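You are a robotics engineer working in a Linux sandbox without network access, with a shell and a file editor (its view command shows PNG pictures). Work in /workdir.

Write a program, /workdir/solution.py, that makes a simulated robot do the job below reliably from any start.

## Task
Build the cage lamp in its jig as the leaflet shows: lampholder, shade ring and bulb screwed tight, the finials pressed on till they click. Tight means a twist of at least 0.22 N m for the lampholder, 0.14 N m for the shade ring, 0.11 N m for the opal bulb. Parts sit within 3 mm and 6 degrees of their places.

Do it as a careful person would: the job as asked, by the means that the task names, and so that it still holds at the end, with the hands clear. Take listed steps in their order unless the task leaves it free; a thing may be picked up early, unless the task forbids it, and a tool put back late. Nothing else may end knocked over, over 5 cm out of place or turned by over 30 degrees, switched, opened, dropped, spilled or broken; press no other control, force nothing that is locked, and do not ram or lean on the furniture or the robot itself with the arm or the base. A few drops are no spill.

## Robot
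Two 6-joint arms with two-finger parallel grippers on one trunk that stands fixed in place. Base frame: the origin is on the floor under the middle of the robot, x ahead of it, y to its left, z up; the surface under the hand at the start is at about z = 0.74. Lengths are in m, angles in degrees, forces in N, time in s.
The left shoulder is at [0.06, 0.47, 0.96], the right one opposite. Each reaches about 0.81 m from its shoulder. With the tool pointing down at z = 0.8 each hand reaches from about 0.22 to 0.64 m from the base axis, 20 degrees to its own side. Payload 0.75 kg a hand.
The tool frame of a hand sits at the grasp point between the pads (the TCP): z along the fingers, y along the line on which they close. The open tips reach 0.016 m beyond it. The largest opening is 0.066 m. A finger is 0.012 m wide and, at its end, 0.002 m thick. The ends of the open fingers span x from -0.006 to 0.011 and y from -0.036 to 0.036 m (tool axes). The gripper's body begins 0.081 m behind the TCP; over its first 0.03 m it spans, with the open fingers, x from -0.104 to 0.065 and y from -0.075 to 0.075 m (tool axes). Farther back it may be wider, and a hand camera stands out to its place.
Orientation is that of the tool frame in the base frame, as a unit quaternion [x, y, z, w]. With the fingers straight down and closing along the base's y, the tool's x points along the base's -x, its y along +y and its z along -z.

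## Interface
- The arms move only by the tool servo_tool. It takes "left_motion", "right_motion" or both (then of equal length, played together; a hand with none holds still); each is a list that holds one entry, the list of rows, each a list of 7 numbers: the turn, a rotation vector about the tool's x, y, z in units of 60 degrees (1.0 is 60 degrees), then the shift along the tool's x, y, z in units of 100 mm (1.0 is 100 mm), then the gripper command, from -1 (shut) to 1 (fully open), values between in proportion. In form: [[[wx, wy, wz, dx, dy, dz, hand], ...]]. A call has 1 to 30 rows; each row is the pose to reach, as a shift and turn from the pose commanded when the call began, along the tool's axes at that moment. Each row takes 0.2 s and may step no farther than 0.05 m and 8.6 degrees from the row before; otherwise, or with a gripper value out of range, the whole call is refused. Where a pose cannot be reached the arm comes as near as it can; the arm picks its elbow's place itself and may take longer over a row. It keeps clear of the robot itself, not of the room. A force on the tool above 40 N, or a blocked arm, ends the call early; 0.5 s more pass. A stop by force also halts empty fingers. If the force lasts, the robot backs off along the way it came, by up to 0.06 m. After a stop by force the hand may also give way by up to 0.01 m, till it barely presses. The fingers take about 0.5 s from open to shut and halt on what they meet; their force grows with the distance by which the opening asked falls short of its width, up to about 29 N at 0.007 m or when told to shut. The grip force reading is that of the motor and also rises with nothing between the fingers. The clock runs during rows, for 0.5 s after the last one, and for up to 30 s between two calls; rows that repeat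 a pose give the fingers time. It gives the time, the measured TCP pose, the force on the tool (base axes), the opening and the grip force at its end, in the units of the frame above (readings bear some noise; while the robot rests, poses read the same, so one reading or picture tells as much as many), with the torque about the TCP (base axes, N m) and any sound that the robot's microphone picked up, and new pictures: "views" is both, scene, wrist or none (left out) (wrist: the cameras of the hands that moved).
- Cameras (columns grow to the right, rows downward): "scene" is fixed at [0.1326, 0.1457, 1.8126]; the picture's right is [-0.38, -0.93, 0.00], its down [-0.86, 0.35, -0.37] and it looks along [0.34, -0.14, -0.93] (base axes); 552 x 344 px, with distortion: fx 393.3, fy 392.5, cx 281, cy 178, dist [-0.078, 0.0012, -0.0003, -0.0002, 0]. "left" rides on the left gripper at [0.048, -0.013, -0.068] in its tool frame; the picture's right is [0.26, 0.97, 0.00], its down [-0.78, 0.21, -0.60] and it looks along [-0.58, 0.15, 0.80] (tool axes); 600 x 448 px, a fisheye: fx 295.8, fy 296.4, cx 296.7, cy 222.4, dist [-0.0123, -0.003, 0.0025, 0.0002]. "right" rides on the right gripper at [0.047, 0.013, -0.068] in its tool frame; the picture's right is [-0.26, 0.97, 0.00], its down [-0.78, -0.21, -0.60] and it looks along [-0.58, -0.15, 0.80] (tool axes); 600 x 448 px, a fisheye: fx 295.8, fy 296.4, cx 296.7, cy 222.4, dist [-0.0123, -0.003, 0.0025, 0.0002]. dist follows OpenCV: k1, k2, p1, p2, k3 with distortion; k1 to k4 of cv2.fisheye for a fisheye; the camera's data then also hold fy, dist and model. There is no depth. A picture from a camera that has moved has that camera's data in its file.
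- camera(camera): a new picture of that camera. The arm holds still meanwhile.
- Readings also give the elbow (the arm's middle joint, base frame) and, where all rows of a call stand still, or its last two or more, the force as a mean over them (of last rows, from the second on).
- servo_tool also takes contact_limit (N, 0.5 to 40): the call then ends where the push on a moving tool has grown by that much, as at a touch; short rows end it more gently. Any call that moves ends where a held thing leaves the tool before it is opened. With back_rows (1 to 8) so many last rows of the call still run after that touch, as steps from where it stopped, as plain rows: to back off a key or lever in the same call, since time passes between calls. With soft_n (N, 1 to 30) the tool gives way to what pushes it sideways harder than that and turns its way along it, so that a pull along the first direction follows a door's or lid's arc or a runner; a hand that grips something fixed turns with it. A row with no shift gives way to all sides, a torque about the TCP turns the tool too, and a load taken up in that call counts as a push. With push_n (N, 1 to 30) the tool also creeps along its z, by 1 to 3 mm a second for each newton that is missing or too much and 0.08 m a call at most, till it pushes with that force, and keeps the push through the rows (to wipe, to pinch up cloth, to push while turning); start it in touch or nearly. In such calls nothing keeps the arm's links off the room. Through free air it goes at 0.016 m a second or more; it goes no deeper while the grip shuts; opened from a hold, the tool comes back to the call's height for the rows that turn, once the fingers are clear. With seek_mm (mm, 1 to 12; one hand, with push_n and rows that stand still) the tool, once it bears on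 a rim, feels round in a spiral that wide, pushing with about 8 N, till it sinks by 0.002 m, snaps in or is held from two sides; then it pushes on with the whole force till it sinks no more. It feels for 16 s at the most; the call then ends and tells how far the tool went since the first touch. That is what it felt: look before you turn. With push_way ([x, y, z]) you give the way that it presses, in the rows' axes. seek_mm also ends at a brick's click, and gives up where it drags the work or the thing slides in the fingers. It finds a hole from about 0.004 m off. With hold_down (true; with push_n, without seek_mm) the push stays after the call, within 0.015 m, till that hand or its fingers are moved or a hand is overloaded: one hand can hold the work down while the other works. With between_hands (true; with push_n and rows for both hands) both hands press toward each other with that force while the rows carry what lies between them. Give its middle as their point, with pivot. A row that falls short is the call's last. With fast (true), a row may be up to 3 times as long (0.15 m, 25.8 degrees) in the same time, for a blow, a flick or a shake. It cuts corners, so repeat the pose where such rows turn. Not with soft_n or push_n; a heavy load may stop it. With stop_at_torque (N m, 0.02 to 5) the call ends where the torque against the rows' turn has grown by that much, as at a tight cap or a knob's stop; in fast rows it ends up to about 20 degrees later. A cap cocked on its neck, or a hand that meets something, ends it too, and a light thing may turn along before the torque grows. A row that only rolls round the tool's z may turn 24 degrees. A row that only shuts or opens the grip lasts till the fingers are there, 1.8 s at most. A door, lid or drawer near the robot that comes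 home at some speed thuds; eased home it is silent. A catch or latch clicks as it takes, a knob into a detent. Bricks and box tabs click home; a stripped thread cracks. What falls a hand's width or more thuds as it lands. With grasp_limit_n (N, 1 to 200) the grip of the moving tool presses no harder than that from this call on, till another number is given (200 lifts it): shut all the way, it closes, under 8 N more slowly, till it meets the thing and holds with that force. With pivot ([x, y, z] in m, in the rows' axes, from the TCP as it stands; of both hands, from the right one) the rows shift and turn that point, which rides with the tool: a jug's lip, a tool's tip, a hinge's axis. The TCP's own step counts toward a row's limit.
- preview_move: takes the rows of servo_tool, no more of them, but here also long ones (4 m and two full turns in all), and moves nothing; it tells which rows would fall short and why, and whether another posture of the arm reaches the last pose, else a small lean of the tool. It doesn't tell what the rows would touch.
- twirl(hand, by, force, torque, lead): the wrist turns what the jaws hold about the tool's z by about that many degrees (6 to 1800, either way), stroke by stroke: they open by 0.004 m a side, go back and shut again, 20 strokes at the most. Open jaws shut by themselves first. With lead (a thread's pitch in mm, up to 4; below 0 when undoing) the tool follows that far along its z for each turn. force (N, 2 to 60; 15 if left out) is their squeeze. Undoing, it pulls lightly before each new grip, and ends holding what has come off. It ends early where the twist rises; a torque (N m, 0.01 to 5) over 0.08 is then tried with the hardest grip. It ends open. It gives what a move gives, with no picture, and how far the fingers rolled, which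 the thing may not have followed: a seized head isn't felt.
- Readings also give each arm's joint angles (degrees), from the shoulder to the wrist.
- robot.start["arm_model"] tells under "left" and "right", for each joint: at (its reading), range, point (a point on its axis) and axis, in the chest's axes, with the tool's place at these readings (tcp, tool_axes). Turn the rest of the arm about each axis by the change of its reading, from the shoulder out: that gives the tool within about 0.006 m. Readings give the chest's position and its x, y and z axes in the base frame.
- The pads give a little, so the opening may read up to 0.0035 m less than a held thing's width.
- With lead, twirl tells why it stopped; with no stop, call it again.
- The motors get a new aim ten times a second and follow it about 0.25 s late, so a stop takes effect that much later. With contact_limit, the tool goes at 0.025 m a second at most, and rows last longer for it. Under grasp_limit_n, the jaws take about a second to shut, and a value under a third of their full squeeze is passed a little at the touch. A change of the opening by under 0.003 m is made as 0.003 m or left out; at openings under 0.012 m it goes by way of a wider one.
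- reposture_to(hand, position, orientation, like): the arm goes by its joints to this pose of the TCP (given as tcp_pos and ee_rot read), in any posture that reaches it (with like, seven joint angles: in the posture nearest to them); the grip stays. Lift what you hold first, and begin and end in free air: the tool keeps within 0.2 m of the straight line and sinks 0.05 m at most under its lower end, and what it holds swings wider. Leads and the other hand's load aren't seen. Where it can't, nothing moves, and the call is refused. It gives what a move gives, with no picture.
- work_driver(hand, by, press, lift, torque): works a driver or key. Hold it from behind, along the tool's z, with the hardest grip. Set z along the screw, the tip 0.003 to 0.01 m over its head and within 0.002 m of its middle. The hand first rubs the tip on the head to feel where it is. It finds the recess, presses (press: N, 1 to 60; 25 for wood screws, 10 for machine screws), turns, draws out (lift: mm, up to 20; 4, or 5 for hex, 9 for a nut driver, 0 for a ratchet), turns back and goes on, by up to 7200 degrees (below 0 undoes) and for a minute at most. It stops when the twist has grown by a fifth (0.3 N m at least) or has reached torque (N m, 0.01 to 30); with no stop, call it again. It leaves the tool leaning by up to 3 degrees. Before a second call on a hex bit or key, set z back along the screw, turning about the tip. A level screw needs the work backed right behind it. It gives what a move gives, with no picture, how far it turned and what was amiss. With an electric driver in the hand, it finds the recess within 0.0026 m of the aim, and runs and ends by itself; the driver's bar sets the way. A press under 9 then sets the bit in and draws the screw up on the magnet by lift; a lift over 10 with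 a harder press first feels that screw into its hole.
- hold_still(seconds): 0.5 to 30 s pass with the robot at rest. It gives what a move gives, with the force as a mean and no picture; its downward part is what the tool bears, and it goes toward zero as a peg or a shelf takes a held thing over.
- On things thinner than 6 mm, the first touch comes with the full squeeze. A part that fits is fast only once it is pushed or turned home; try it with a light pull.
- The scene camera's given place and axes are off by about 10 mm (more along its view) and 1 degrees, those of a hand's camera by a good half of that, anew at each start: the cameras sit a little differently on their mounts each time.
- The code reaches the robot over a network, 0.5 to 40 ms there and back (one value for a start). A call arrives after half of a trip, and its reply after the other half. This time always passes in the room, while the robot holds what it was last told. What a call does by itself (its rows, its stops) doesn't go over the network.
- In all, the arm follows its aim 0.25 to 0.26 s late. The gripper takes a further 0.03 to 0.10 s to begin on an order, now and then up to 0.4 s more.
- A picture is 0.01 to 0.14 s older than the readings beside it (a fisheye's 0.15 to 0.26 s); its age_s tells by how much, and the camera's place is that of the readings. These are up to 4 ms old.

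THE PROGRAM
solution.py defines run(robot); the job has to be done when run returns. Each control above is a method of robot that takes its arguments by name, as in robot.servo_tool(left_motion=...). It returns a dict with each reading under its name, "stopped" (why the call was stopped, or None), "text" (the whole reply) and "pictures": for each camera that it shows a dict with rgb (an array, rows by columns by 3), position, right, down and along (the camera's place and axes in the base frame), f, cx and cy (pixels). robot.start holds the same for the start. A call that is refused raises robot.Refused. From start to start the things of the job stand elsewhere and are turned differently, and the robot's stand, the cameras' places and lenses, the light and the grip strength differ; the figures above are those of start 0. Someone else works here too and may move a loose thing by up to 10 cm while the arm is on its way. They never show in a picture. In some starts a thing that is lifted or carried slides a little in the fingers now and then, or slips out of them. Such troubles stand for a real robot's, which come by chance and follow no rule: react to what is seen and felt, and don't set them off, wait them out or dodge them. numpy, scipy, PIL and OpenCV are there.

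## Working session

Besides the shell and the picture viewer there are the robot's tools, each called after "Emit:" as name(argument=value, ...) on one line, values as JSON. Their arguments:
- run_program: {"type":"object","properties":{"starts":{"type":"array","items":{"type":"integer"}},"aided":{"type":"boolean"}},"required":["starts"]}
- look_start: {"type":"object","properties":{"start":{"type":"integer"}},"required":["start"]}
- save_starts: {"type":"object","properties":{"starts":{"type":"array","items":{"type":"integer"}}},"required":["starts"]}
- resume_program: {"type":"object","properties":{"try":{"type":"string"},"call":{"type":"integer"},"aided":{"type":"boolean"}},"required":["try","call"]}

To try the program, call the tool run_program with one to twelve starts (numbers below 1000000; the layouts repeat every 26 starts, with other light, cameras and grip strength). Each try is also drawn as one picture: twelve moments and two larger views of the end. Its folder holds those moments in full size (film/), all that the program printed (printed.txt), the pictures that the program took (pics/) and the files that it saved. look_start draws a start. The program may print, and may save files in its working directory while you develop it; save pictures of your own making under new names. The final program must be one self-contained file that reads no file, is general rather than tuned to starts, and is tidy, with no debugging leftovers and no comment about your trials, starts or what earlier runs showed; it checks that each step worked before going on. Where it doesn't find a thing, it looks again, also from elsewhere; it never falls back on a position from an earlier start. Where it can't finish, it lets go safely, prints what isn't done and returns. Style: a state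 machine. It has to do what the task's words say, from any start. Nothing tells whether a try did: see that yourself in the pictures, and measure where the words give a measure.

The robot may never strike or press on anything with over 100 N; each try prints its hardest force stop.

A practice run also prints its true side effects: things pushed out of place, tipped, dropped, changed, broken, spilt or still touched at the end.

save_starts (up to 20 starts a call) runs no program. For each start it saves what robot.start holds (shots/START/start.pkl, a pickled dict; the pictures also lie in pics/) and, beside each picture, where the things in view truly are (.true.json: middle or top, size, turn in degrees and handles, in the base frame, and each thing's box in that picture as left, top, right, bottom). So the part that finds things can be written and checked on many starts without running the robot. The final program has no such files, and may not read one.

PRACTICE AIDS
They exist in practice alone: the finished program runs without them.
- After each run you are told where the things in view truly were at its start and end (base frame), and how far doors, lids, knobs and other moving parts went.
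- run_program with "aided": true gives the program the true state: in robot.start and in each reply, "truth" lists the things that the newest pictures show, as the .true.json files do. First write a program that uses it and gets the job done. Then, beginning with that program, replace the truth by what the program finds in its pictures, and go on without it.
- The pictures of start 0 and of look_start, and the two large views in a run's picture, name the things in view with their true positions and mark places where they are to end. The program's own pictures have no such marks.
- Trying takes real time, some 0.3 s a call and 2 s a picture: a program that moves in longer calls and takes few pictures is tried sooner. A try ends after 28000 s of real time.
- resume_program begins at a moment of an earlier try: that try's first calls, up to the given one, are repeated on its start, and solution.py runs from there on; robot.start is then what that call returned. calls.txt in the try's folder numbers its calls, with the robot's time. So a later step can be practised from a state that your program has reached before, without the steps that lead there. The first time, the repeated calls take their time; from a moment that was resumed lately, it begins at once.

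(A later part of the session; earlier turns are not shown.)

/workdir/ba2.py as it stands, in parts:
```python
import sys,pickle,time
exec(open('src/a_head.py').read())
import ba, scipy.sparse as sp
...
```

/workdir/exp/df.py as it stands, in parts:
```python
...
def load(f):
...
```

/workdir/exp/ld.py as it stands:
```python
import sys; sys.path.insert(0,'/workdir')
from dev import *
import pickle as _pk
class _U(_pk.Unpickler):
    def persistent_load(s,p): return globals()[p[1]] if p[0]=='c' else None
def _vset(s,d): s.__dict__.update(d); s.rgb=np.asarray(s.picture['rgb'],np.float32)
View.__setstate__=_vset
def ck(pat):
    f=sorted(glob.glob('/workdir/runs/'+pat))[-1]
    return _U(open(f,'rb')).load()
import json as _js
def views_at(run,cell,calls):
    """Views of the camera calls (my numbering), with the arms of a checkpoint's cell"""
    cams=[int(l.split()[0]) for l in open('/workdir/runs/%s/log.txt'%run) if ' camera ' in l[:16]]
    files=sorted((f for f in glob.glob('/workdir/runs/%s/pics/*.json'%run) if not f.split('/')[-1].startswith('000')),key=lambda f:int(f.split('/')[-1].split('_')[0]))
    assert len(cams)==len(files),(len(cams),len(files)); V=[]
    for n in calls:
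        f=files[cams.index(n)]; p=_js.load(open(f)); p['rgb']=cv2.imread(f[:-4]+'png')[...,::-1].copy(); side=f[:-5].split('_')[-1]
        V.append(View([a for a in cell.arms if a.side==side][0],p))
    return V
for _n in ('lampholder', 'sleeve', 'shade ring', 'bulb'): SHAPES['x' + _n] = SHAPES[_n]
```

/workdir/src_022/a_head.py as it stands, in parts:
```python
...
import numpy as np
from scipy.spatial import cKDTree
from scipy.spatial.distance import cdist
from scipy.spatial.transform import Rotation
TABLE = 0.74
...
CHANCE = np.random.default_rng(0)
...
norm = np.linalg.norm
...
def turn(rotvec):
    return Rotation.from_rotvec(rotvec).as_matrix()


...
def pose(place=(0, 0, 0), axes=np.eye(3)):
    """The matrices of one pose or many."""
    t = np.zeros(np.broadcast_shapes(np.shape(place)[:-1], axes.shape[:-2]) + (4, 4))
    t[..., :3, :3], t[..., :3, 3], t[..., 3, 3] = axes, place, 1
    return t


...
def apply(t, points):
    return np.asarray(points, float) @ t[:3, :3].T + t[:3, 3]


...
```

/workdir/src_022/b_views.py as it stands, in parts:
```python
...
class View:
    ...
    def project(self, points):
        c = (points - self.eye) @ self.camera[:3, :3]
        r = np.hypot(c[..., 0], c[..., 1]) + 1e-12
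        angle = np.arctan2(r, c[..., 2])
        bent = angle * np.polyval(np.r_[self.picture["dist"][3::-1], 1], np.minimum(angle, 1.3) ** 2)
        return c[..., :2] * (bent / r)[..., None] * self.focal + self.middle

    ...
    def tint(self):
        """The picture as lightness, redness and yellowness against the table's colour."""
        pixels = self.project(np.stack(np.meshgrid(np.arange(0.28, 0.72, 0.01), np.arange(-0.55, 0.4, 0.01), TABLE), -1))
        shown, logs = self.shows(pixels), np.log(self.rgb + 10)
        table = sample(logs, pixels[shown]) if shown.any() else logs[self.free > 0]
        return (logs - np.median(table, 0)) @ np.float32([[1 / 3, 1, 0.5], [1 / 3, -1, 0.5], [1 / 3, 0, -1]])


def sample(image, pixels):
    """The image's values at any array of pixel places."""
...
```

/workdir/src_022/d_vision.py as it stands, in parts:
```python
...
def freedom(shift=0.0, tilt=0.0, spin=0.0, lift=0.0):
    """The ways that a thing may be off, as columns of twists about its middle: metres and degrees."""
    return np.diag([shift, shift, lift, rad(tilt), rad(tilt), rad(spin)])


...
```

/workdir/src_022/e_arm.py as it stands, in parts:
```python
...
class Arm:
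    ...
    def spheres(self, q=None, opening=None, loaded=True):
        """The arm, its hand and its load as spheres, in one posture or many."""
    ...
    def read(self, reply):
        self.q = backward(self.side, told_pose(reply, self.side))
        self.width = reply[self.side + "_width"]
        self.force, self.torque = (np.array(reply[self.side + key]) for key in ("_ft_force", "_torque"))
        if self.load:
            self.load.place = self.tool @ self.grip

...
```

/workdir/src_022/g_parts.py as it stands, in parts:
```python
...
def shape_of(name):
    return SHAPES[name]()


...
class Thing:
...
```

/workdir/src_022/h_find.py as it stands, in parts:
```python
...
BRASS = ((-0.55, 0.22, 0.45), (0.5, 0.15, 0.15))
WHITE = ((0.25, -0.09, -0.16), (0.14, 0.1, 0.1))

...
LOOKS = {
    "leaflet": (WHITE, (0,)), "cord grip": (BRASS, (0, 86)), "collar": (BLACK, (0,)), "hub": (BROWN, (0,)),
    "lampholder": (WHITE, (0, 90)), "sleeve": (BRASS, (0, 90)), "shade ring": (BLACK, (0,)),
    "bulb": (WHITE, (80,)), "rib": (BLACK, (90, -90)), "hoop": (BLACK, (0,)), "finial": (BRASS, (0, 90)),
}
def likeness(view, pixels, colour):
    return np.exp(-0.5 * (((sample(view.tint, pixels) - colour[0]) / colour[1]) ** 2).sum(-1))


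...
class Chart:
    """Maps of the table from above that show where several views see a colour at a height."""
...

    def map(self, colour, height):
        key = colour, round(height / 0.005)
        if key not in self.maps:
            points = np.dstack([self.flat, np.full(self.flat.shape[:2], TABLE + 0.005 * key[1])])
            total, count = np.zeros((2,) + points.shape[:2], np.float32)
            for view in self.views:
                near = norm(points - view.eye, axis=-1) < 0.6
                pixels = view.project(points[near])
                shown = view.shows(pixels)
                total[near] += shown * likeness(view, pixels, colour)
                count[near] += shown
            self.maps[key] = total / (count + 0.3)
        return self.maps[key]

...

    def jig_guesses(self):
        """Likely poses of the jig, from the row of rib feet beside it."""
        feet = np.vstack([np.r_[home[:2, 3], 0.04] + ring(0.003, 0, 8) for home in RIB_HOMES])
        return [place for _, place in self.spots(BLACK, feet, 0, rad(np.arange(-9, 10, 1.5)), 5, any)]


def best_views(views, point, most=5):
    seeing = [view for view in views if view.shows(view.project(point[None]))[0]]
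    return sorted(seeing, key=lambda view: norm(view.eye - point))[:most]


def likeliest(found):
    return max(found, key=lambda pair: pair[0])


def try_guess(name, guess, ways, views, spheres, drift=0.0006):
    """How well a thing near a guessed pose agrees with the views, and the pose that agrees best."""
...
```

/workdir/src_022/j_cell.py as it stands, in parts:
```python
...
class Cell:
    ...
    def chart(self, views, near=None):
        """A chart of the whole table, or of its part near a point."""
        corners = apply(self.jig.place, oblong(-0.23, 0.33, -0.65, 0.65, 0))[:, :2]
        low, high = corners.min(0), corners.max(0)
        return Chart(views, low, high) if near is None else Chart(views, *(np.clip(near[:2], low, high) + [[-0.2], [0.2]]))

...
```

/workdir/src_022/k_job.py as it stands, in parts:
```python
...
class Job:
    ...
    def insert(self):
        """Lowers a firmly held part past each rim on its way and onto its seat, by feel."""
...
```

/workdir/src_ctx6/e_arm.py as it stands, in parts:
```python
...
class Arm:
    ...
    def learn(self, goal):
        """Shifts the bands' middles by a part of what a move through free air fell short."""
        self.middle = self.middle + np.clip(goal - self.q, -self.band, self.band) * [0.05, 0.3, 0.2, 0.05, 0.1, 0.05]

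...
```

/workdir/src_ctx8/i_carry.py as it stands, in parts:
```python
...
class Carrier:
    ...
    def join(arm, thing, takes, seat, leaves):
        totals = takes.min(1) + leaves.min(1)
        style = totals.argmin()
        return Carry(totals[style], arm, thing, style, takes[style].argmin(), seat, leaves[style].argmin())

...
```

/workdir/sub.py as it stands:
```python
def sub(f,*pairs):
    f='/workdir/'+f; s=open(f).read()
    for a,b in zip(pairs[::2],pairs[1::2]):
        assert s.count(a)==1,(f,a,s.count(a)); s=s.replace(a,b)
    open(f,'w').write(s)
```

```bash
cd /workdir; for f in runs/017_start14 runs/017_start15 runs/018_start40 runs/018_start47 runs/019_start58 runs/020_start32 runs/021_start49; do awk -v f=$f '/^[A-Z]/{s=$1" "$2} /servo.*passed its limit/{print f, s, $1,$4,$5,$6,$7,$8,$9,$10,$11}' $f/log.txt | cut -c6-150; done; python - <<'E'
import pickle,glob,numpy as np
for f in sorted(glob.glob('runs/0[12][0-9]*/learn.pkl')):
    Q=[]
    with open(f,'rb') as h:
        try:
            while 1: r=pickle.load(h); Q.append((int(np.degrees(r[2][2])),int(np.degrees(r[2][1])),r[1][:4],r[5]))
        except EOFError: pass
    x=[q for q in Q if q[0]<46]
    if f[5:8]>='018' and x: print(f[5:17],' '.join('%d/%d%s@%d'%q for q in x[:14]))
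E
```

```text
017_start14 BRING cord 78 r27 seat[24.8 -6.5 30.5][-5.0 2.2 -47.7] w13.4 F[3
017_start14 SEARCH finial 415 r9 w65.9 F[-0 -1 0] T[0.15 -0.06 0.04]
017_start15 SEARCH rib 355 r21 w61.1 F[8 6 -2] T[-0.06 -0.46 0.11]
018_start40 PRESS finial 633 l10 seat[3.3 8.9 0.7][0.8 1.1 1.0] w14.0 F[-8
018_start40 PRESS finial 636 l10 seat[0.8 12.5 1.7][1.7 2.1 1.5] w14.0 F[-9
018_start40 PRESS finial 639 l10 seat[-3.7 18.4 3.1][2.8 3.6 2.0] w13.7 F[-10
018_start47 BRING hub 84 r19 seat[100.7 -35.2 -30.9][-4.2 1.3 -36.2] w29.7 F[-9
019_start58 GRASP hub 95 r10 seat[191.0 102.6 -54.2][0.1 2.3 70.7] w29.6 F[1
020_start32 GRASP hub 104 r8 seat[191.4 102.6 -54.4][0.4 2.0 70.2] w29.6 F[5
021_start49 CHOOSE hoop 192 r29 seat[28.5 6.5 88.7][5.2 -2.6 68.9] w5.8 F[-7
018_start35/ 45/56@110 43/63@265 43/40@279 45/49@373 44/57rib@404 44/57rib@408 44/57rib@409 44/57rib@410 44/57rib@411 43/60rib@421 43/60rib@422 43/60rib@423 43/60rib@424
018_start40/ 45/47@132 45/46@252 25/51@327 31/46fini@619 33/46fini@624 33/46fini@626 33/46fini@628 31/46fini@643
018_start46/ 43/45@134 36/42@293 45/54@397 44/39fini@739 43/40fini@744
018_start47/ 44/39hoop@1040 44/37hoop@1061 44/37hoop@1062 44/37hoop@1063 44/37hoop@1064 39/39hoop@1072 37/41hoop@1077 37/41hoop@1078
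019_start42/ 44/55@109 44/42@469 43/38@816 43/45@907 38/45@1135 20/47fini@1227 20/47fini@1228 20/47fini@1229 36/61fini@1232 38/43@1240
019_start50/ 44/42@321 41/38@416 36/48@730
019_start51/ 43/65@39 37/59@48 38/63@50 30/48@324
019_start58/ 45/44@101 40/40@420 43/38@770 43/42@853 32/42@855 37/45@902 38/41@907
020_start32/ 42/69@99 42/69@100 42/69@101 42/69@102 44/57@514
020_start34/ 39/57@48 24/48@309 44/44rib@461 44/44rib@462 44/44rib@463 44/44rib@464
020_start49/ 42/67@47 45/43@168 43/43@293 37/41@363 38/31@704 38/31@726 35/32@736 35/32@758 32/33@768 32/33@790 28/35@800 45/25@806 45/25@816 28/35@822
022_start101 45/36@470 43/37@472 34/53@482 45/47@551 45/38@563
022_start102 43/29@78 43/29@100 45/43@204 43/43@296 42/38@365 43/36fini@665 39/38fini@671 33/51@694 44/59@747 44/64@749
022_start79/ 43/63@79 42/43rib@209 36/46rib@215 36/46rib@216 36/46rib@217 36/46rib@218 45/28@335 45/28@357 43/29@379 43/29@401 40/29@423 40/29@445 38/31@467 38/31@489
022_start97/ 43/54cord@43 43/29@97 43/29@119 40/29@135 40/29@157 38/31@173 38/31@195 35/32@211 35/32@233 32/33@249 32/33@271 28/35@287 45/25@293 45/25@303
```

```bash
cd /workdir; export OMP_NUM_THREADS=1; grep -n "def shows" -A12 src/b_views.py; grep -n "def tint" -B1 -A8 src/b_views.py; grep -n "def sample" -A8 src/*.py | head -12; sed -n 52,80p src/c_shapes.py; cat dev.py | head -20
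```

```text
89:    def shows(self, pixels):
90-        return self.inside(pixels) & (sample(self.free, pixels) > 0)
91-
92-    @cached_property
93-    def tint(self):
94-        """The picture as lightness, redness and yellowness against the table's colour."""
95-        pixels = self.project(np.stack(np.meshgrid(np.arange(0.28, 0.72, 0.01), np.arange(-0.55, 0.4, 0.01), TABLE), -1))
96-        shown, logs = self.shows(pixels), np.log(self.rgb + 10)
97-        table = sample(logs, pixels[shown]) if shown.any() else logs[self.free > 0]
98-        return (logs - np.median(table, 0)) @ np.float32([[1 / 3, 1, 0.5], [1 / 3, -1, 0.5], [1 / 3, 0, -1]])
99-
100-
101-def sample(image, pixels):
92-    @cached_property
93:    def tint(self):
94-        """The picture as lightness, redness and yellowness against the table's colour."""
95-        pixels = self.project(np.stack(np.meshgrid(np.arange(0.28, 0.72, 0.01), np.arange(-0.55, 0.4, 0.01), TABLE), -1))
96-        shown, logs = self.shows(pixels), np.log(self.rgb + 10)
97-        table = sample(logs, pixels[shown]) if shown.any() else logs[self.free > 0]
98-        return (logs - np.median(table, 0)) @ np.float32([[1 / 3, 1, 0.5], [1 / 3, -1, 0.5], [1 / 3, 0, -1]])
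99-
100-
101-def sample(image, pixels):
src/b_views.py:101:def sample(image, pixels):
src/b_views.py-102-    """The image's values at any array of pixel places."""
src/b_views.py-103-    flat = np.asarray(pixels, np.float32).reshape(-1, 2)
src/b_views.py-104-    count = len(flat)
src/b_views.py-105-    flat = np.vstack([flat, np.zeros((512 - count % 512, 2), np.float32)]).reshape(-1, 512, 2)
src/b_views.py-106-    values = cv2.remap(image, flat, None, cv2.INTER_LINEAR, borderMode=cv2.BORDER_REPLICATE)
src/b_views.py-107-    return values.reshape((-1,) + image.shape[2:])[:count].reshape(pixels.shape[:-1] + image.shape[2:])
src/b_views.py-108-
src/b_views.py-109-
            b = np.roll(a, -1, 1)
            faces = unit(np.cross(b[1:] - a[:-1], a[1:] - b[:-1]))
            self.add(a[1:-1], b[1:-1], faces[:-1], faces[1:], tone)
            self.add(a[1:-2], a[2:-1], np.roll(faces, 1, 1)[1:-1], faces[1:-1], tone)
            for i, k in np.ndindex(faces.shape[:2]):
                corners = np.array([[a[i, k], b[i, k]], [a[i + 1, k], b[i + 1, k]]])
                u, v = (self.shares(norm(np.diff(corners, axis=n), axis=-1).max(), 2 * spacing) for n in (0, 1))
                skin.append(np.einsum("ia,jb,abc->ijc", np.c_[1 - u, u], np.c_[1 - v, v], corners).reshape(-1, 3)
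                            - 2 * faces[i, k])
        for outline, tone in marks:
            after = np.roll(outline, -1, 0)
            facing = np.broadcast_to(unit(np.cross(outline, after).sum(0)), outline.shape)
            self.add(outline, after, facing, facing, tone, np.cross(after - outline, facing))
        rows = np.concatenate(self.rows)
        self.points, self.ways, self.outward = rows[:, :3] / 1000, rows[:, 3:6], rows[:, 6:9]
        self.faces, self.tones = rows[:, 9:15].reshape(-1, 2, 3), rows[:, 15]
        self.marked = rows[:, 16] > 0
        self.sharp = (self.faces[:, 0] * self.faces[:, 1]).sum(1) < 0.8
        skin = np.concatenate(skin)
        self.beads = skin[np.unique(np.round(skin / (1.6 * spacing)), axis=0, return_index=True)[1]] / 1000
        self.bead = BEAD * max(1, spacing / 2.5)
        coarse = self.beads[np.unique(np.round(self.beads / 0.009), axis=0, return_index=True)[1]]
        self.coarse = np.c_[coarse, np.full(len(coarse), 0.004)]
        self.middle, self.bottom = (self.points.min(0) + self.points.max(0)) / 2, self.points[:, 2].min()
        self.radius = norm(self.points - self.middle, axis=1).max()

    @staticmethod
    def shares(length, spacing):
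        count = max(1, round(length / spacing))
import glob,pickle,time,sys,os
for f in sorted(glob.glob('/workdir/src/[a-y]_*.py')): exec(compile(open(f).read(),f,'exec'))
np.set_printoptions(linewidth=220,suppress=True,precision=2)
def old_views(run,links,tags=None):
    L=[o for o in pickle.load(open(run+'/log.pkl','rb')) if o['pictures'] and 'time_s' in o and (tags is None or o['tag'] in tags)]
    for s,l in links.items():
        if l.mount is None:
            m=[inverse(told_pose(o,s))@told_camera(o['pictures'][s]) for o in L if o['side']==s]
            l.mount=pose(np.mean([a[:3,3] for a in m],0),Rotation.from_matrix([a[:3,:3] for a in m]).mean().as_matrix())
    V=[]
    for o in L:
        v=View(links[o['side']],o['pictures'][o['side']],o[o['side']+'_width']); v.o=o; V.append(v)
    return V
def show_err(l):
    e=l.errors; print(l.side,'off',np.degrees(e[:6]),'tilt',np.degrees(e[6:8]),'shift',e[8:11]*1e3,'cam',np.degrees(e[11:14]),e[14:]*1e3)
def plane(v,o,u,w,half,size=500,gamma=0.7,tick=0.01,hw=None):
    """picture of plane through o; u right, w up"""
    hw=hw or half; n=int(size*hw/half)
    a=(np.arange(n)+0.5)/n*2*hw-hw; b=(np.arange(size)+0.5)/size*2*half-half
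    P=np.array(o)+a[None,:,None]*np.array(u)-b[:,None,None]*np.array(w)
```

```bash
cd /workdir; export OMP_NUM_THREADS=1; python - <<'E'
from sub import sub
sub('src/a_head.py', 'from scipy.spatial import cKDTree\n', 'from scipy.ndimage import distance_transform_edt, map_coordinates\nfrom scipy.spatial import cKDTree\n')
sub('src/h_find.py', '''    def jig_guesses(self):''', '''    def leaning_guesses(self, name, spheres, most):
        """Likely poses of a kind of thing that may lean any way, where its colour shows apart from the spheres."""
        origin, size = np.r_[self.flat[0, 0], TABLE], np.array([self.CELL, self.CELL, 0.005])
        shows = np.dstack([self.map(LOOKS[name][0], height) for height in np.arange(0, 0.16, size[2])]) > 0.4
        shows[shows] = cKDTree(spheres[:, :3]).query(origin + size * np.argwhere(shows))[0] > 0.008
        if not shows.any():
            return []
        gaps, shape = distance_transform_edt(~shows, size), shape_of(name)
        beads = CHANCE.permutation(shape.coarse[:, :3])[:40] - shape.middle

        def misfit(places, reach):
            cells = (places[..., None, :3, 3] + beads @ np.swapaxes(places[..., :3, :3], -1, -2) - origin) / size
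            return np.minimum(map_coordinates(gaps, np.moveaxis(cells + [0, 0, 0.5], -1, 0), order=1, cval=1), reach).mean(-1)

        axes = Rotation.random(20000, random_state=CHANCE).as_matrix()
        places = pose(origin + size * CHANCE.choice(np.argwhere(shows), 20000), axes) @ pose(-CHANCE.choice(beads, 20000))
        places = places[np.argsort(misfit(places, 0.02))[:200]]
        for spread in np.geomspace(1, 0.08, 16):
            steps = CHANCE.normal(0, spread, (2, 40, 3)) * (np.arange(40) > 0)[:, None]
            tries = places[:, None] @ pose(0.012 * steps[0], turn(0.25 * steps[1]))
            places = tries[np.arange(len(tries)), misfit(tries, 0.005 + 0.015 * spread).argmin(1)]
        found = []
        for place in places[np.argsort(misfit(places, 0.006))]:
            if len(found) < most and all(norm(apply(place, beads) - apply(other, beads), axis=1).mean() > 0.008 for other in found):
                found.append(place)
        return [place @ pose(-shape.middle) for place in found]

    def jig_guesses(self):''')
E
cat > exp/lean.py <<'E'
import sys; sys.path.insert(0,'/workdir/exp')
from ld import *
def draw(V,things,f='v/a.png',k=.8):
    ims=[]
    for v in V:
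        im=np.uint8(v.rgb[...,::-1]).copy()
        for t,col in things:
            for p in v.project(apply(t.place,t.shape.coarse[:,:3])):
                if np.isfinite(p).all(): cv2.circle(im,(int(p[0]),int(p[1])),1,col,-1)
        ims.append(cv2.resize(cv2.rotate(im,cv2.ROTATE_180),None,fx=k,fy=k,interpolation=cv2.INTER_AREA))
    while len(ims)%3: ims.append(ims[0]*0)
    cv2.imwrite(f,np.vstack([np.hstack(ims[i:i+3]) for i in range(0,len(ims),3)]))
def test(c,V,name,near):
    t0=time.time(); ch=c.chart(V,near); sp=c.spheres()
    G=ch.leaning_guesses(name,sp,8); t1=time.time(); out=[]
    for g in G:
        s,p=try_guess(name,g,freedom(.003,3,3,.003),V,sp); s2,p2=try_guess(name,p,freedom(.002,3,3,.002),V,sp); out.append((s2,p2))
        print('  %.2f %.2f'%(s,s2),np.round(Thing(name,g).middle*1e3),np.round(Thing(name,p2).middle*1e3),np.round(p2[:3,2],2))
    print('time %.1f %.1f'%(t1-t0,time.time()-t1)); return out
if __name__=='__main__':
    job,st=ck('022_start79/ck/0246*tidy*'); c=job.cell
    V=views_at('022_start79',c,[243,245,247]); out=test(c,V,'rib',np.array([.549,.148,.9]))
    job,st=ck('022_start79/ck/0328*search_table*'); c=job.cell
    cams=[int(l.split()[0]) for l in open('runs/022_start79/log.txt') if ' camera ' in l[:16]]; cams=[n for n in cams if 331<n<368]
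    V2=views_at('022_start79',c,cams); print(len(V2)); out2=test(c,V2,'rib',None)
    b=Thing('rib',likeliest(out2)[1]); draw(V+best_views(V2,b.middle,3),[(Thing('rib',likeliest(out)[1]),(0,255,0)),(b,(0,0,255))])
E
python exp/lean.py
```

```text
  0.47 0.48 [594.  28. 823.] [594.  25. 824.] [-0.54  0.7   0.46]
  0.27 0.29 [617.  17. 817.] [618.   8. 816.] [ 0.63 -0.64 -0.43]
  0.29 0.28 [615.  29. 810.] [617.  31. 810.] [ 0.41 -0.36 -0.84]
  0.30 0.28 [615.  26. 823.] [611.  23. 820.] [0.33 0.8  0.5 ]
  0.30 0.51 [377. 128. 829.] [377. 127. 829.] [ 0.02 -0.51 -0.86]
  0.35 0.32 [596.  27. 822.] [596.  25. 822.] [ 0.19 -0.77 -0.61]
  0.39 0.42 [568.  49. 841.] [566.  48. 847.] [ 0.42 -0.71 -0.57]
  0.40 0.42 [574.  47. 838.] [570.  48. 842.] [-0.83  0.46  0.31]
time 1.3 0.4
18
  0.23 0.24 [533. 641. 869.] [534. 641. 867.] [ 0.81  0.41 -0.43]
  0.34 0.34 [603. 674. 824.] [598. 677. 816.] [-0.39 -0.58  0.72]
  0.19 0.28 [601. 667. 830.] [593. 670. 825.] [-0.41 -0.57  0.71]
  0.24 0.23 [540. 656. 850.] [539. 656. 846.] [ 0.84  0.38 -0.39]
  0.28 0.29 [631. 653. 822.] [632. 658. 820.] [ 0.21  0.38 -0.9 ]
  0.32 0.32 [636. 658. 810.] [637. 665. 810.] [ 0.21  0.39 -0.9 ]
  0.23 0.24 [626. 664. 820.] [622. 665. 813.] [-0.69 -0.37  0.62]
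  0.22 0.22 [512. 636. 874.] [511. 633. 876.] [-0.85  0.34 -0.41]
time 6.1 0.9
```

View /workdir/v/a.png

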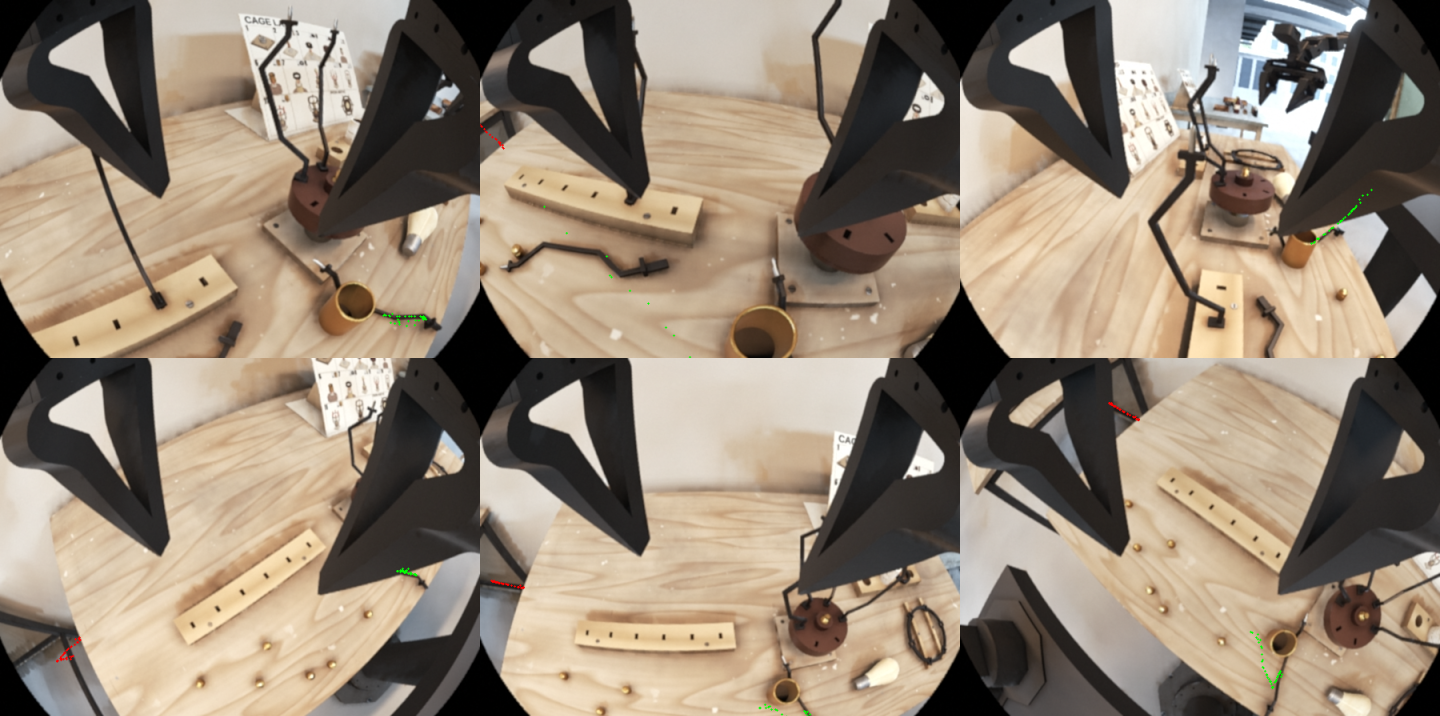

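```bash
cd /workdir; export OMP_NUM_THREADS=1; python - <<'E'
from sub import sub
import re
s=open('src/h_find.py').read()
a=s.index('    def leaning_guesses'); b=s.index('    def jig_guesses')
s=s[:a]+'''    def leaning_guesses(self, name, spheres, most):
        """Likely poses of a thin dark thing that may lean any way, where thin dark lines show apart from the spheres."""
        origin, size = np.r_[self.flat[0, 0], TABLE], np.array([self.CELL, self.CELL, 0.005])
        volume = np.dstack([self.map(WIRY, height) for height in np.arange(0, 0.16, size[2])])
        cells = np.argwhere(volume > 0.05)
        volume[tuple(cells[cKDTree(spheres[:, :3]).query(origin + size * cells, distance_upper_bound=0.008)[0] < 1].T)] = 0
        seeds = origin + size * cells[np.argsort(-volume[tuple(cells.T)])[:1000]]
        shape = shape_of(name)
        beads = CHANCE.permutation(shape.coarse[:, :3])[:50] - shape.middle

        def scores(places, blurred):
            points = places[..., None, :3, 3] + beads @ np.swapaxes(places[..., :3, :3], -1, -2) - origin
            return (map_coordinates(blurred, np.moveaxis(points / size, -1, 0), order=1).mean(-1)
                    * (1 - 10 * np.minimum(np.abs(points[..., 2].min(-1) - 0.002), 0.03)))

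        axes = Rotation.random(20000, random_state=CHANCE).as_matrix()
        places = pose(CHANCE.choice(seeds, 20000), axes) @ pose(-CHANCE.choice(beads, 20000))
        for spread, count in ((1, 400), (0.5, 100), (0.2, 50)):
            blurred = gaussian_filter(maximum_filter(volume, int(2 + 3 * spread)) ** 2, 2 * spread, mode="nearest")
            places = places[np.argsort(-scores(places, blurred))[:count]]
            for _ in range(8):
                steps = CHANCE.normal(0, spread, (2, 30, 3)) * np.linspace(0, 1, 30)[:, None]
                tries = places[:, None] @ pose(0.012 * steps[0], turn(0.3 * steps[1]))
                places = tries[np.arange(count), scores(tries, blurred).argmax(1)]
        found = []
        for place in places[np.argsort(-scores(places, blurred))]:
            if len(found) < most and all(norm(apply(place, beads) - apply(other, beads), axis=1).mean() > 0.008 for other in found):
                found.append(place)
        return [place @ pose(-shape.middle) for place in found]

'''+s[b:]
s=s.replace('''WHITE = (''','''WIRY = ((-1.05, 0.0, -0.07, 1.0), (0.45, 0.12, 0.15, 0.45))
WHITE = (''',1).replace("sample(view.tint, pixels) - colour[0]","sample(view.tint, pixels)[..., :len(colour[0])] - colour[0]")
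open('src/h_find.py','w').write(s)
sub('src/a_head.py','distance_transform_edt, map_coordinates','gaussian_filter, map_coordinates, maximum_filter')
sub('src/b_views.py','''        """The picture as lightness, redness and yellowness against the table's colour."""''','''        """The picture as lightness, redness and yellowness against the table's colour, and how much darker a thin line is than its sides."""''',
'''        return (logs - np.median(table, 0)) @ np.float32([[1 / 3, 1, 0.5], [1 / 3, -1, 0.5], [1 / 3, 0, -1]])
''','''        tint = (logs - np.median(table, 0)) @ np.float32([[1 / 3, 1, 0.5], [1 / 3, -1, 0.5], [1 / 3, 0, -1]])
        return np.dstack([tint, cv2.morphologyEx(tint[..., 0], cv2.MORPH_BLACKHAT, np.ones((15, 15)))])
''')
E
grep -n "tint" src/*.py | grep -v "def tint\|tint = \|dstack" ; python exp/lean.py
```

```text
src/h_find.py:18:    return np.exp(-0.5 * (((sample(view.tint, pixels)[..., :len(colour[0])] - colour[0]) / colour[1]) ** 2).sum(-1))
  0.49 0.63 [369. 119. 827.] [368. 117. 826.] [-0.08  0.44  0.89]
  0.49 0.55 [380. 119. 816.] [379. 118. 813.] [-0.35 -0.64 -0.68]
  0.52 0.59 [378. 114. 810.] [374. 113. 811.] [-0.37 -0.66 -0.65]
  0.54 0.54 [377. 119. 821.] [378. 118. 816.] [0.51 0.69 0.51]
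  0.46 0.48 [378. 124. 826.] [378. 124. 823.] [-0.1  -0.52 -0.85]
  0.55 0.56 [364.  98. 801.] [361.  97. 802.] [-0.43 -0.69 -0.58]
  0.50 0.46 [370. 103. 802.] [365. 103. 802.] [-0.47 -0.67 -0.57]
  0.54 0.58 [380. 116. 813.] [375. 115. 813.] [0.53 0.7  0.49]
time 1.3 0.2
18
  0.18 0.21 [488. 676. 826.] [485. 675. 825.] [-0.17 -0.65  0.74]
  0.27 0.30 [498. 670. 830.] [492. 665. 834.] [-0.28 -0.58  0.76]
  0.24 0.24 [476. 672. 825.] [478. 673. 828.] [ 0.3  -0.64  0.71]
  0.29 0.36 [495. 671. 830.] [514. 669. 826.] [-0.59 -0.5   0.63]
  0.31 0.31 [456. 665. 842.] [454. 664. 840.] [ 0.7  -0.45  0.56]
  0.25 0.25 [455. 673. 827.] [454. 666. 828.] [ 0.7  -0.44  0.56]
  0.26 0.26 [484. 679. 821.] [490. 676. 820.] [-0.69 -0.42  0.59]
  0.23 0.23 [448. 673. 823.] [448. 675. 820.] [-0.46  0.5  -0.73]
time 6.6 0.8
```

View /workdir/v/a.png

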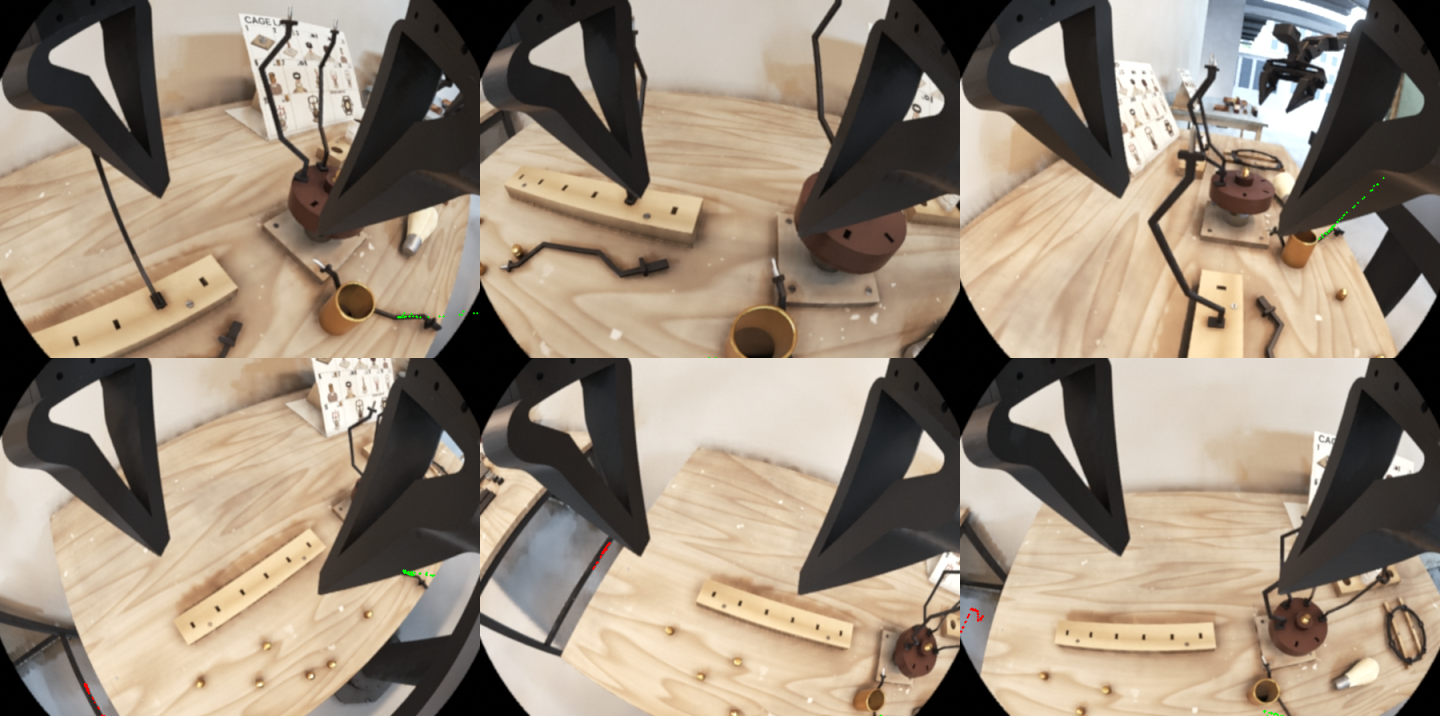

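```bash
cd /workdir; export OMP_NUM_THREADS=1; python - <<'E'
from sub import sub
sub('src/h_find.py','''    def map(self, colour, height):
        key''','''    def map(self, colour, height):
        """The mean likeness in the views. Thin lines abound, so for them the best view is left out."""
        key''','''            total, count = np.zeros((2,) + points.shape[:2], np.float32)''','''            total, count, best = np.zeros((3,) + points.shape[:2], np.float32)''',
'''                total[near] += shown * likeness(view, pixels, colour)
                count[near] += shown
            self.maps[key] = total / (count + 0.3)''','''                like = shown * likeness(view, pixels, colour)
                total[near], count[near], best[near] = total[near] + like, count[near] + shown, np.maximum(best[near], like)
            self.maps[key] = (total - best * (colour is WIRY)) / (count + 0.3)''')
E
python exp/lean.py
```

```text
  0.21 0.24 [625.  -6. 801.] [625.  -7. 805.] [ 0.59 -0.63 -0.5 ]
  0.47 0.47 [620.   7. 823.] [623.   7. 824.] [0.25 0.51 0.83]
  0.26 0.26 [620.   2. 805.] [622.  -2. 809.] [ 0.61 -0.63 -0.48]
  0.31 0.31 [622.   4. 814.] [622.   8. 816.] [0.45 0.61 0.65]
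  0.29 0.18 [626. -16. 792.] [624. -20. 797.] [ 0.66 -0.66 -0.36]
  0.28 0.30 [623.   5. 808.] [623.   3. 805.] [0.4  0.78 0.48]
  0.32 0.34 [620. -11. 807.] [620. -10. 802.] [0.08 0.65 0.75]
  0.22 0.25 [598.   5. 807.] [590.   8. 809.] [-0.4  -0.65 -0.65]
time 1.3 0.4
18
  0.26 0.26 [ 477. -343.  758.] [ 472. -346.  762.] [0.27 0.93 0.26]
  0.30 0.30 [ 495. -295.  766.] [ 497. -294.  756.] [-0.19 -0.95 -0.27]
  0.32 0.31 [ 494. -316.  762.] [ 490. -316.  756.] [-0.63 -0.76 -0.12]
  0.33 0.34 [ 492. -323.  763.] [ 489. -322.  757.] [-0.71 -0.7  -0.11]
  0.38 0.41 [ 490. -281.  763.] [ 489. -279.  749.] [-0.82  0.57  0.02]
  0.25 0.29 [ 481. -339.  760.] [ 484. -335.  749.] [ 0.2   0.98 -0.01]
  0.33 0.39 [ 493. -287.  763.] [ 492. -281.  750.] [-0.76  0.65 -0.02]
  0.32 0.33 [ 500. -303.  760.] [ 500. -304.  753.] [-0.45  0.89 -0.1 ]
time 6.8 1.0
```

View /workdir/v/a.png

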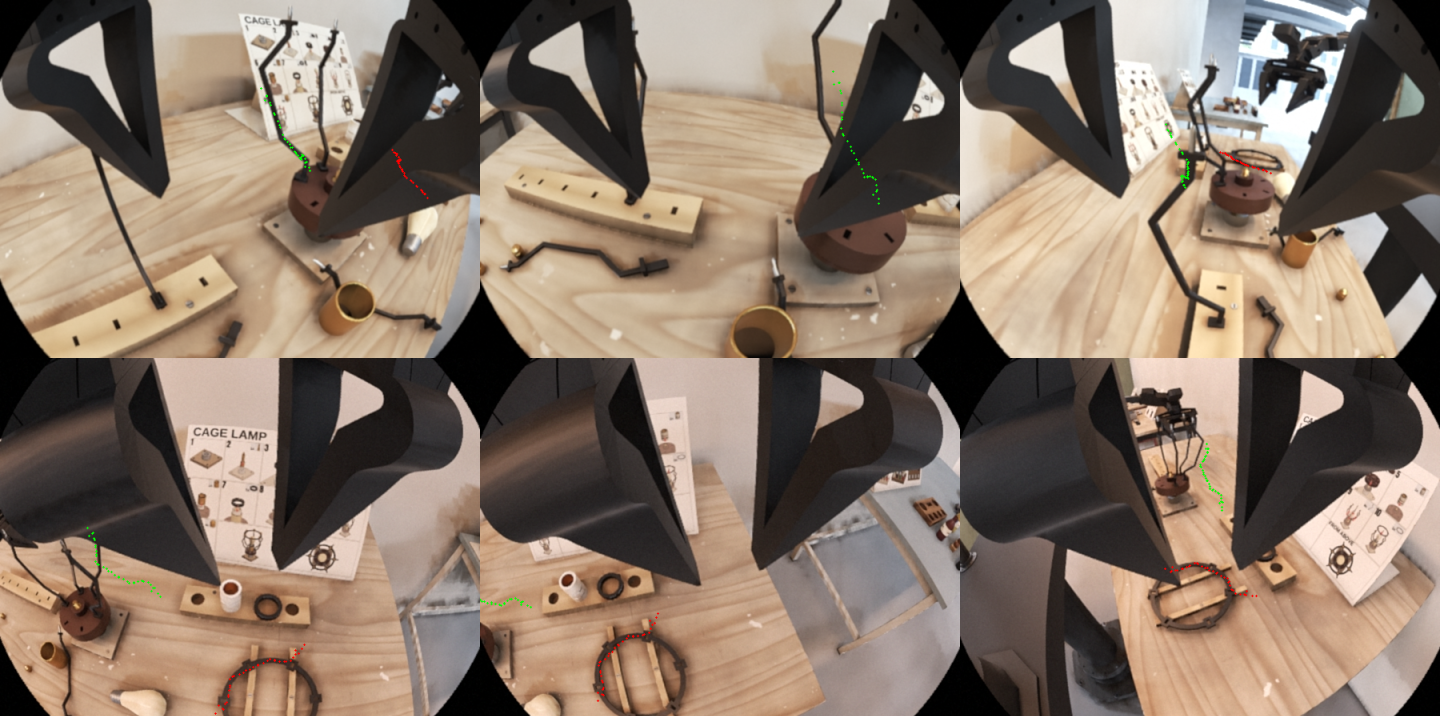

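```bash
cd /workdir; sed -n 48,92p src/b_views.py
```

```text
    def __init__(self, arm, picture):
        self.linkage, self.picture, self.width = arm.linkage, picture, arm.width
        self.other = arm.other.spheres(loaded=False)
        self.rgb = np.asarray(picture["rgb"], np.float32)
        self.focal = np.array([picture["f"], picture["fy"]])
        self.middle = np.array([picture["cx"], picture["cy"]])
        self.nudge = np.zeros(6)
        self.locate()

    def locate(self):
        link = self.linkage
        self.q = backward(link.side, told_camera(self.picture) @ inverse(link.mount))
        t = link.camera(self.q)
        self.camera = pose(t[:3, 3] + self.nudge[:3], turn(self.nudge[3:]) @ t[:3, :3])
        self.eye = self.camera[:3, 3]
        self.tool = self.camera @ inverse(link.lens())
        self.robot = np.vstack([placed(self.tool, fingers(self.width)), self.other])

    def project(self, points):
        c = (points - self.eye) @ self.camera[:3, :3]
        r = np.hypot(c[..., 0], c[..., 1]) + 1e-12
        angle = np.arctan2(r, c[..., 2])
        bent = angle * np.polyval(np.r_[self.picture["dist"][3::-1], 1], np.minimum(angle, 1.3) ** 2)
        return c[..., :2] * (bent / r)[..., None] * self.focal + self.middle

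    def inside(self, pixels, border=3):
        size = np.array(self.rgb.shape[1::-1])
        return (((pixels > border) & (pixels < size - 1 - border)).all(-1)
                & (norm((pixels - self.middle) / self.focal, axis=-1) < 1.03))

    @cached_property
    def free(self):
        """An image that is 1 where the robot is not in the way."""
        free = np.ones(self.rgb.shape[:2], np.uint8)
        rays, radii = self.robot[:, :3] - self.eye, self.robot[:, 3]
        far = norm(rays, axis=1)
        ahead = (rays @ self.camera[:3, 2] > 0.2 * far) & (far > radii)
        for pixel, size in zip(self.project(self.robot[ahead, :3]), np.arcsin(radii[ahead] / far[ahead])):
            cv2.circle(free, np.int32(pixel), int(1.1 * size * self.focal[0] + 6), 0, -1)
        return free

    def shows(self, pixels):
        return self.inside(pixels) & (sample(self.free, pixels) > 0)

    @cached_property
```

```bash
cd /workdir; export OMP_NUM_THREADS=1; python - <<'E'
from sub import sub
sub('src/b_views.py','''    def shows(self, pixels):''','''    def blanked(self, spheres):
        """This view with the spheres blanked out like the robot."""
        view = copy(self)
        view.robot = np.vstack([self.robot, spheres])
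        vars(view).pop("free", None)
        return view

    def shows(self, pixels):''')
sub('src/h_find.py','''    def leaning_guesses(self, name, spheres, most):
        """Likely poses of a thin dark thing that may lean any way, where thin dark lines show apart from the spheres."""''','''    def leaning_guesses(self, name, most):
        """Likely poses of a thin dark thing that may lean any way."""''',
'''        cells = np.argwhere(volume > 0.05)
        volume[tuple(cells[cKDTree(spheres[:, :3]).query(origin + size * cells, distance_upper_bound=0.008)[0] < 1].T)] = 0
        seeds = origin + size * cells[np.argsort(-volume[tuple(cells.T)])[:1000]]
''','''        seeds = origin + size * np.column_stack(np.unravel_index(np.argsort(-volume, None)[:500], volume.shape))
''')
s=open('exp/lean.py').read()
s=s.replace("ch=c.chart(V,near); sp=c.spheres()","sp=c.spheres(); known=c.spheres([t for t in c.things if t.name in ('jig','racks','leaflet')]); V=[v.blanked(known) for v in V]; ch=c.chart(V,near)").replace("(name,sp,8)","(name,8)")
open('exp/lean.py','w').write(s)
E
python exp/lean.py
```

```text
  0.17 0.17 [432. 107. 818.] [429. 108. 816.] [ 0.34 -0.38 -0.86]
  0.23 0.22 [515.  99. 769.] [517.  95. 771.] [-0.96  0.22  0.18]
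  0.20 0.20 [485. 150. 776.] [485. 151. 771.] [-0.24 -0.9  -0.37]
  0.21 0.21 [473. 153. 775.] [476. 155. 774.] [-0.17 -0.9  -0.4 ]
  0.33 0.28 [452. 105. 840.] [444. 105. 838.] [ 0.12 -0.25 -0.96]
  0.23 0.22 [439. 109. 823.] [439. 109. 823.] [ 0.19 -0.46 -0.87]
  0.00 0.00 [424. 136. 799.] [424. 136. 799.] [ 0.42 -0.67 -0.61]
  0.18 0.18 [499. 142. 779.] [500. 143. 782.] [-0.42 -0.78 -0.47]
time 1.3 0.8
18
  0.22 0.20 [488. 676. 826.] [484. 670. 826.] [-0.16 -0.57  0.81]
  0.22 0.25 [474. 685. 817.] [476. 681. 820.] [ 0.28 -0.6   0.75]
  0.28 0.26 [519. 683. 816.] [525. 679. 817.] [-0.15 -0.65  0.75]
  0.29 0.36 [500. 675. 824.] [510. 668. 827.] [ 0.36  0.56 -0.75]
  0.24 0.24 [486. 669. 832.] [483. 664. 831.] [-0.15 -0.6   0.78]
  0.23 0.27 [517. 677. 818.] [517. 682. 814.] [ 0.52  0.47 -0.71]
  0.24 0.26 [492. 664. 834.] [490. 665. 835.] [-0.26  0.53 -0.81]
  0.35 0.35 [ 779. -223.  821.] [ 781. -215.  826.] [0.71 0.53 0.47]
time 6.9 0.9
```

View /workdir/v/a.png

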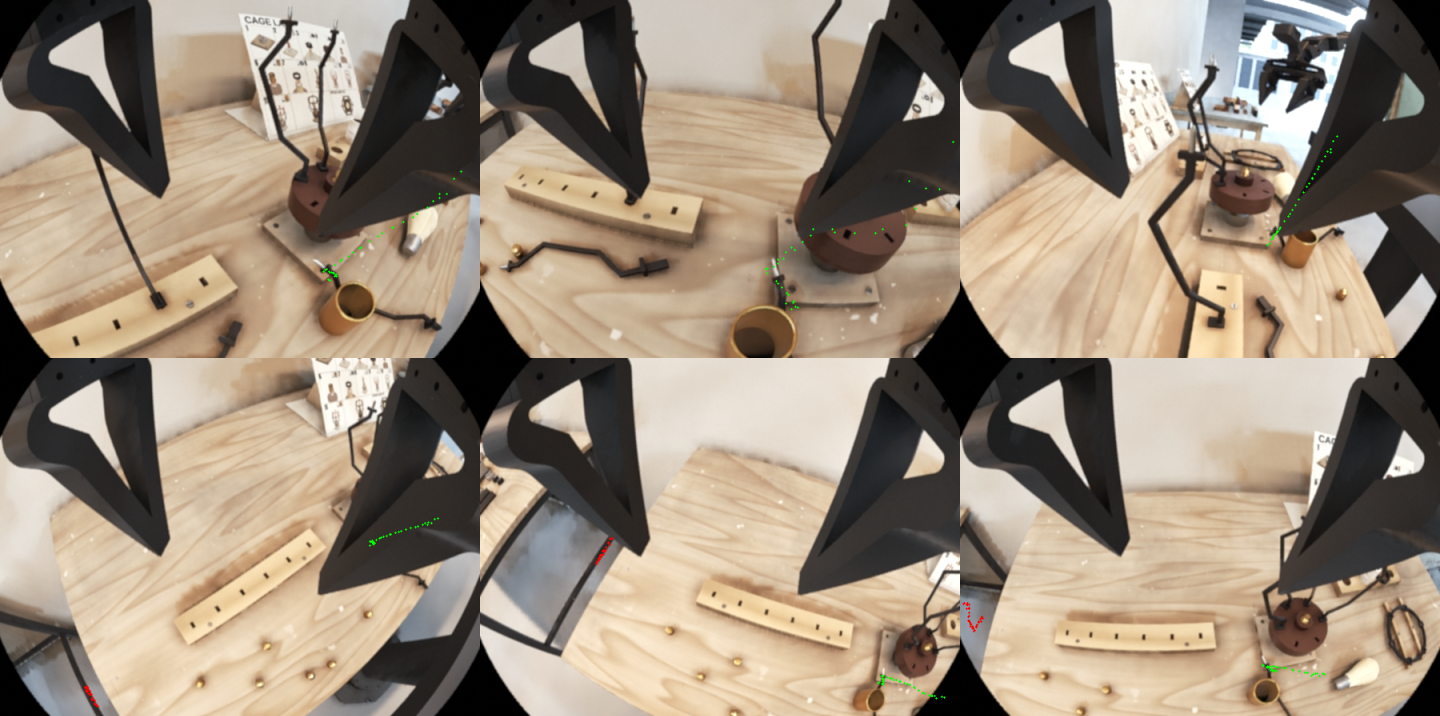

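```bash
cd /workdir; export OMP_NUM_THREADS=1; cat > exp/lean2.py <<'E'
import sys; sys.path.insert(0,'/workdir/exp')
from lean import *
job,st=ck('022_start79/ck/0328*search_table*'); c=job.cell
cams=[int(l.split()[0]) for l in open('runs/022_start79/log.txt') if ' camera ' in l[:16]]; cams=[n for n in cams if 331<n<368]
V=views_at('022_start79',c,cams); known=c.spheres([t for t in c.things if t.name in ('jig','racks')]); V=[v.blanked(known) for v in V]
ch=Chart(V,(.28,-.45),(.74,.55))
vol=np.dstack([ch.map(WIRY,h) for h in np.arange(0,.16,.005)]); print(vol.max())
a=np.hstack([vol[...,:8].max(-1),vol[...,8:].max(-1)])
cv2.imwrite('v/a.png',cv2.resize(np.uint8(np.clip(a*500,0,255))[::-1,::-1],None,fx=2,fy=2,interpolation=cv2.INTER_NEAREST))
sp=c.spheres()
for g in ch.leaning_guesses('rib',8):
    s,p=try_guess('rib',g,freedom(.003,3,3,.003),V,sp); s2,p2=try_guess('rib',p,freedom(.002,3,3,.002),V,sp)
    print('  %.2f %.2f'%(s,s2),np.round(Thing('rib',g).middle*1e3),np.round(Thing('rib',p2).middle*1e3),np.round(p2[:3,2],2),np.round(p2[2,:3],2))
E
python exp/lean2.py
```

```text
0.5810019
  0.83 0.83 [389.  80. 759.] [388.  79. 758.] [0.87 0.35 0.36] [-0.93 -0.    0.36]
  0.54 0.58 [390.  82. 778.] [393.  81. 763.] [-0.91 -0.36  0.19] [-0.98  0.01  0.19]
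  0.51 0.51 [362.  67. 760.] [363.  64. 759.] [-0.78 -0.45  0.44] [-0.88 -0.19  0.44]
  0.33 0.35 [277.  41. 778.] [276.  34. 773.] [-0.77 -0.29  0.57] [-0.82  0.04  0.57]
  0.54 0.56 [348.  63. 766.] [357.  65. 764.] [0.93 0.37 0.08] [-1.    0.03  0.08]
  0.33 0.33 [394.  65. 778.] [392.  63. 781.] [-0.96 -0.19 -0.2 ] [-0.9  -0.38 -0.2 ]
  0.55 0.58 [353.  63. 769.] [356.  65. 765.] [-0.66 -0.3   0.69] [-0.72 -0.05  0.69]
  0.30 0.30 [287.  28. 804.] [286.  29. 805.] [ 0.74  0.39 -0.55] [-0.81  0.18 -0.55]
```

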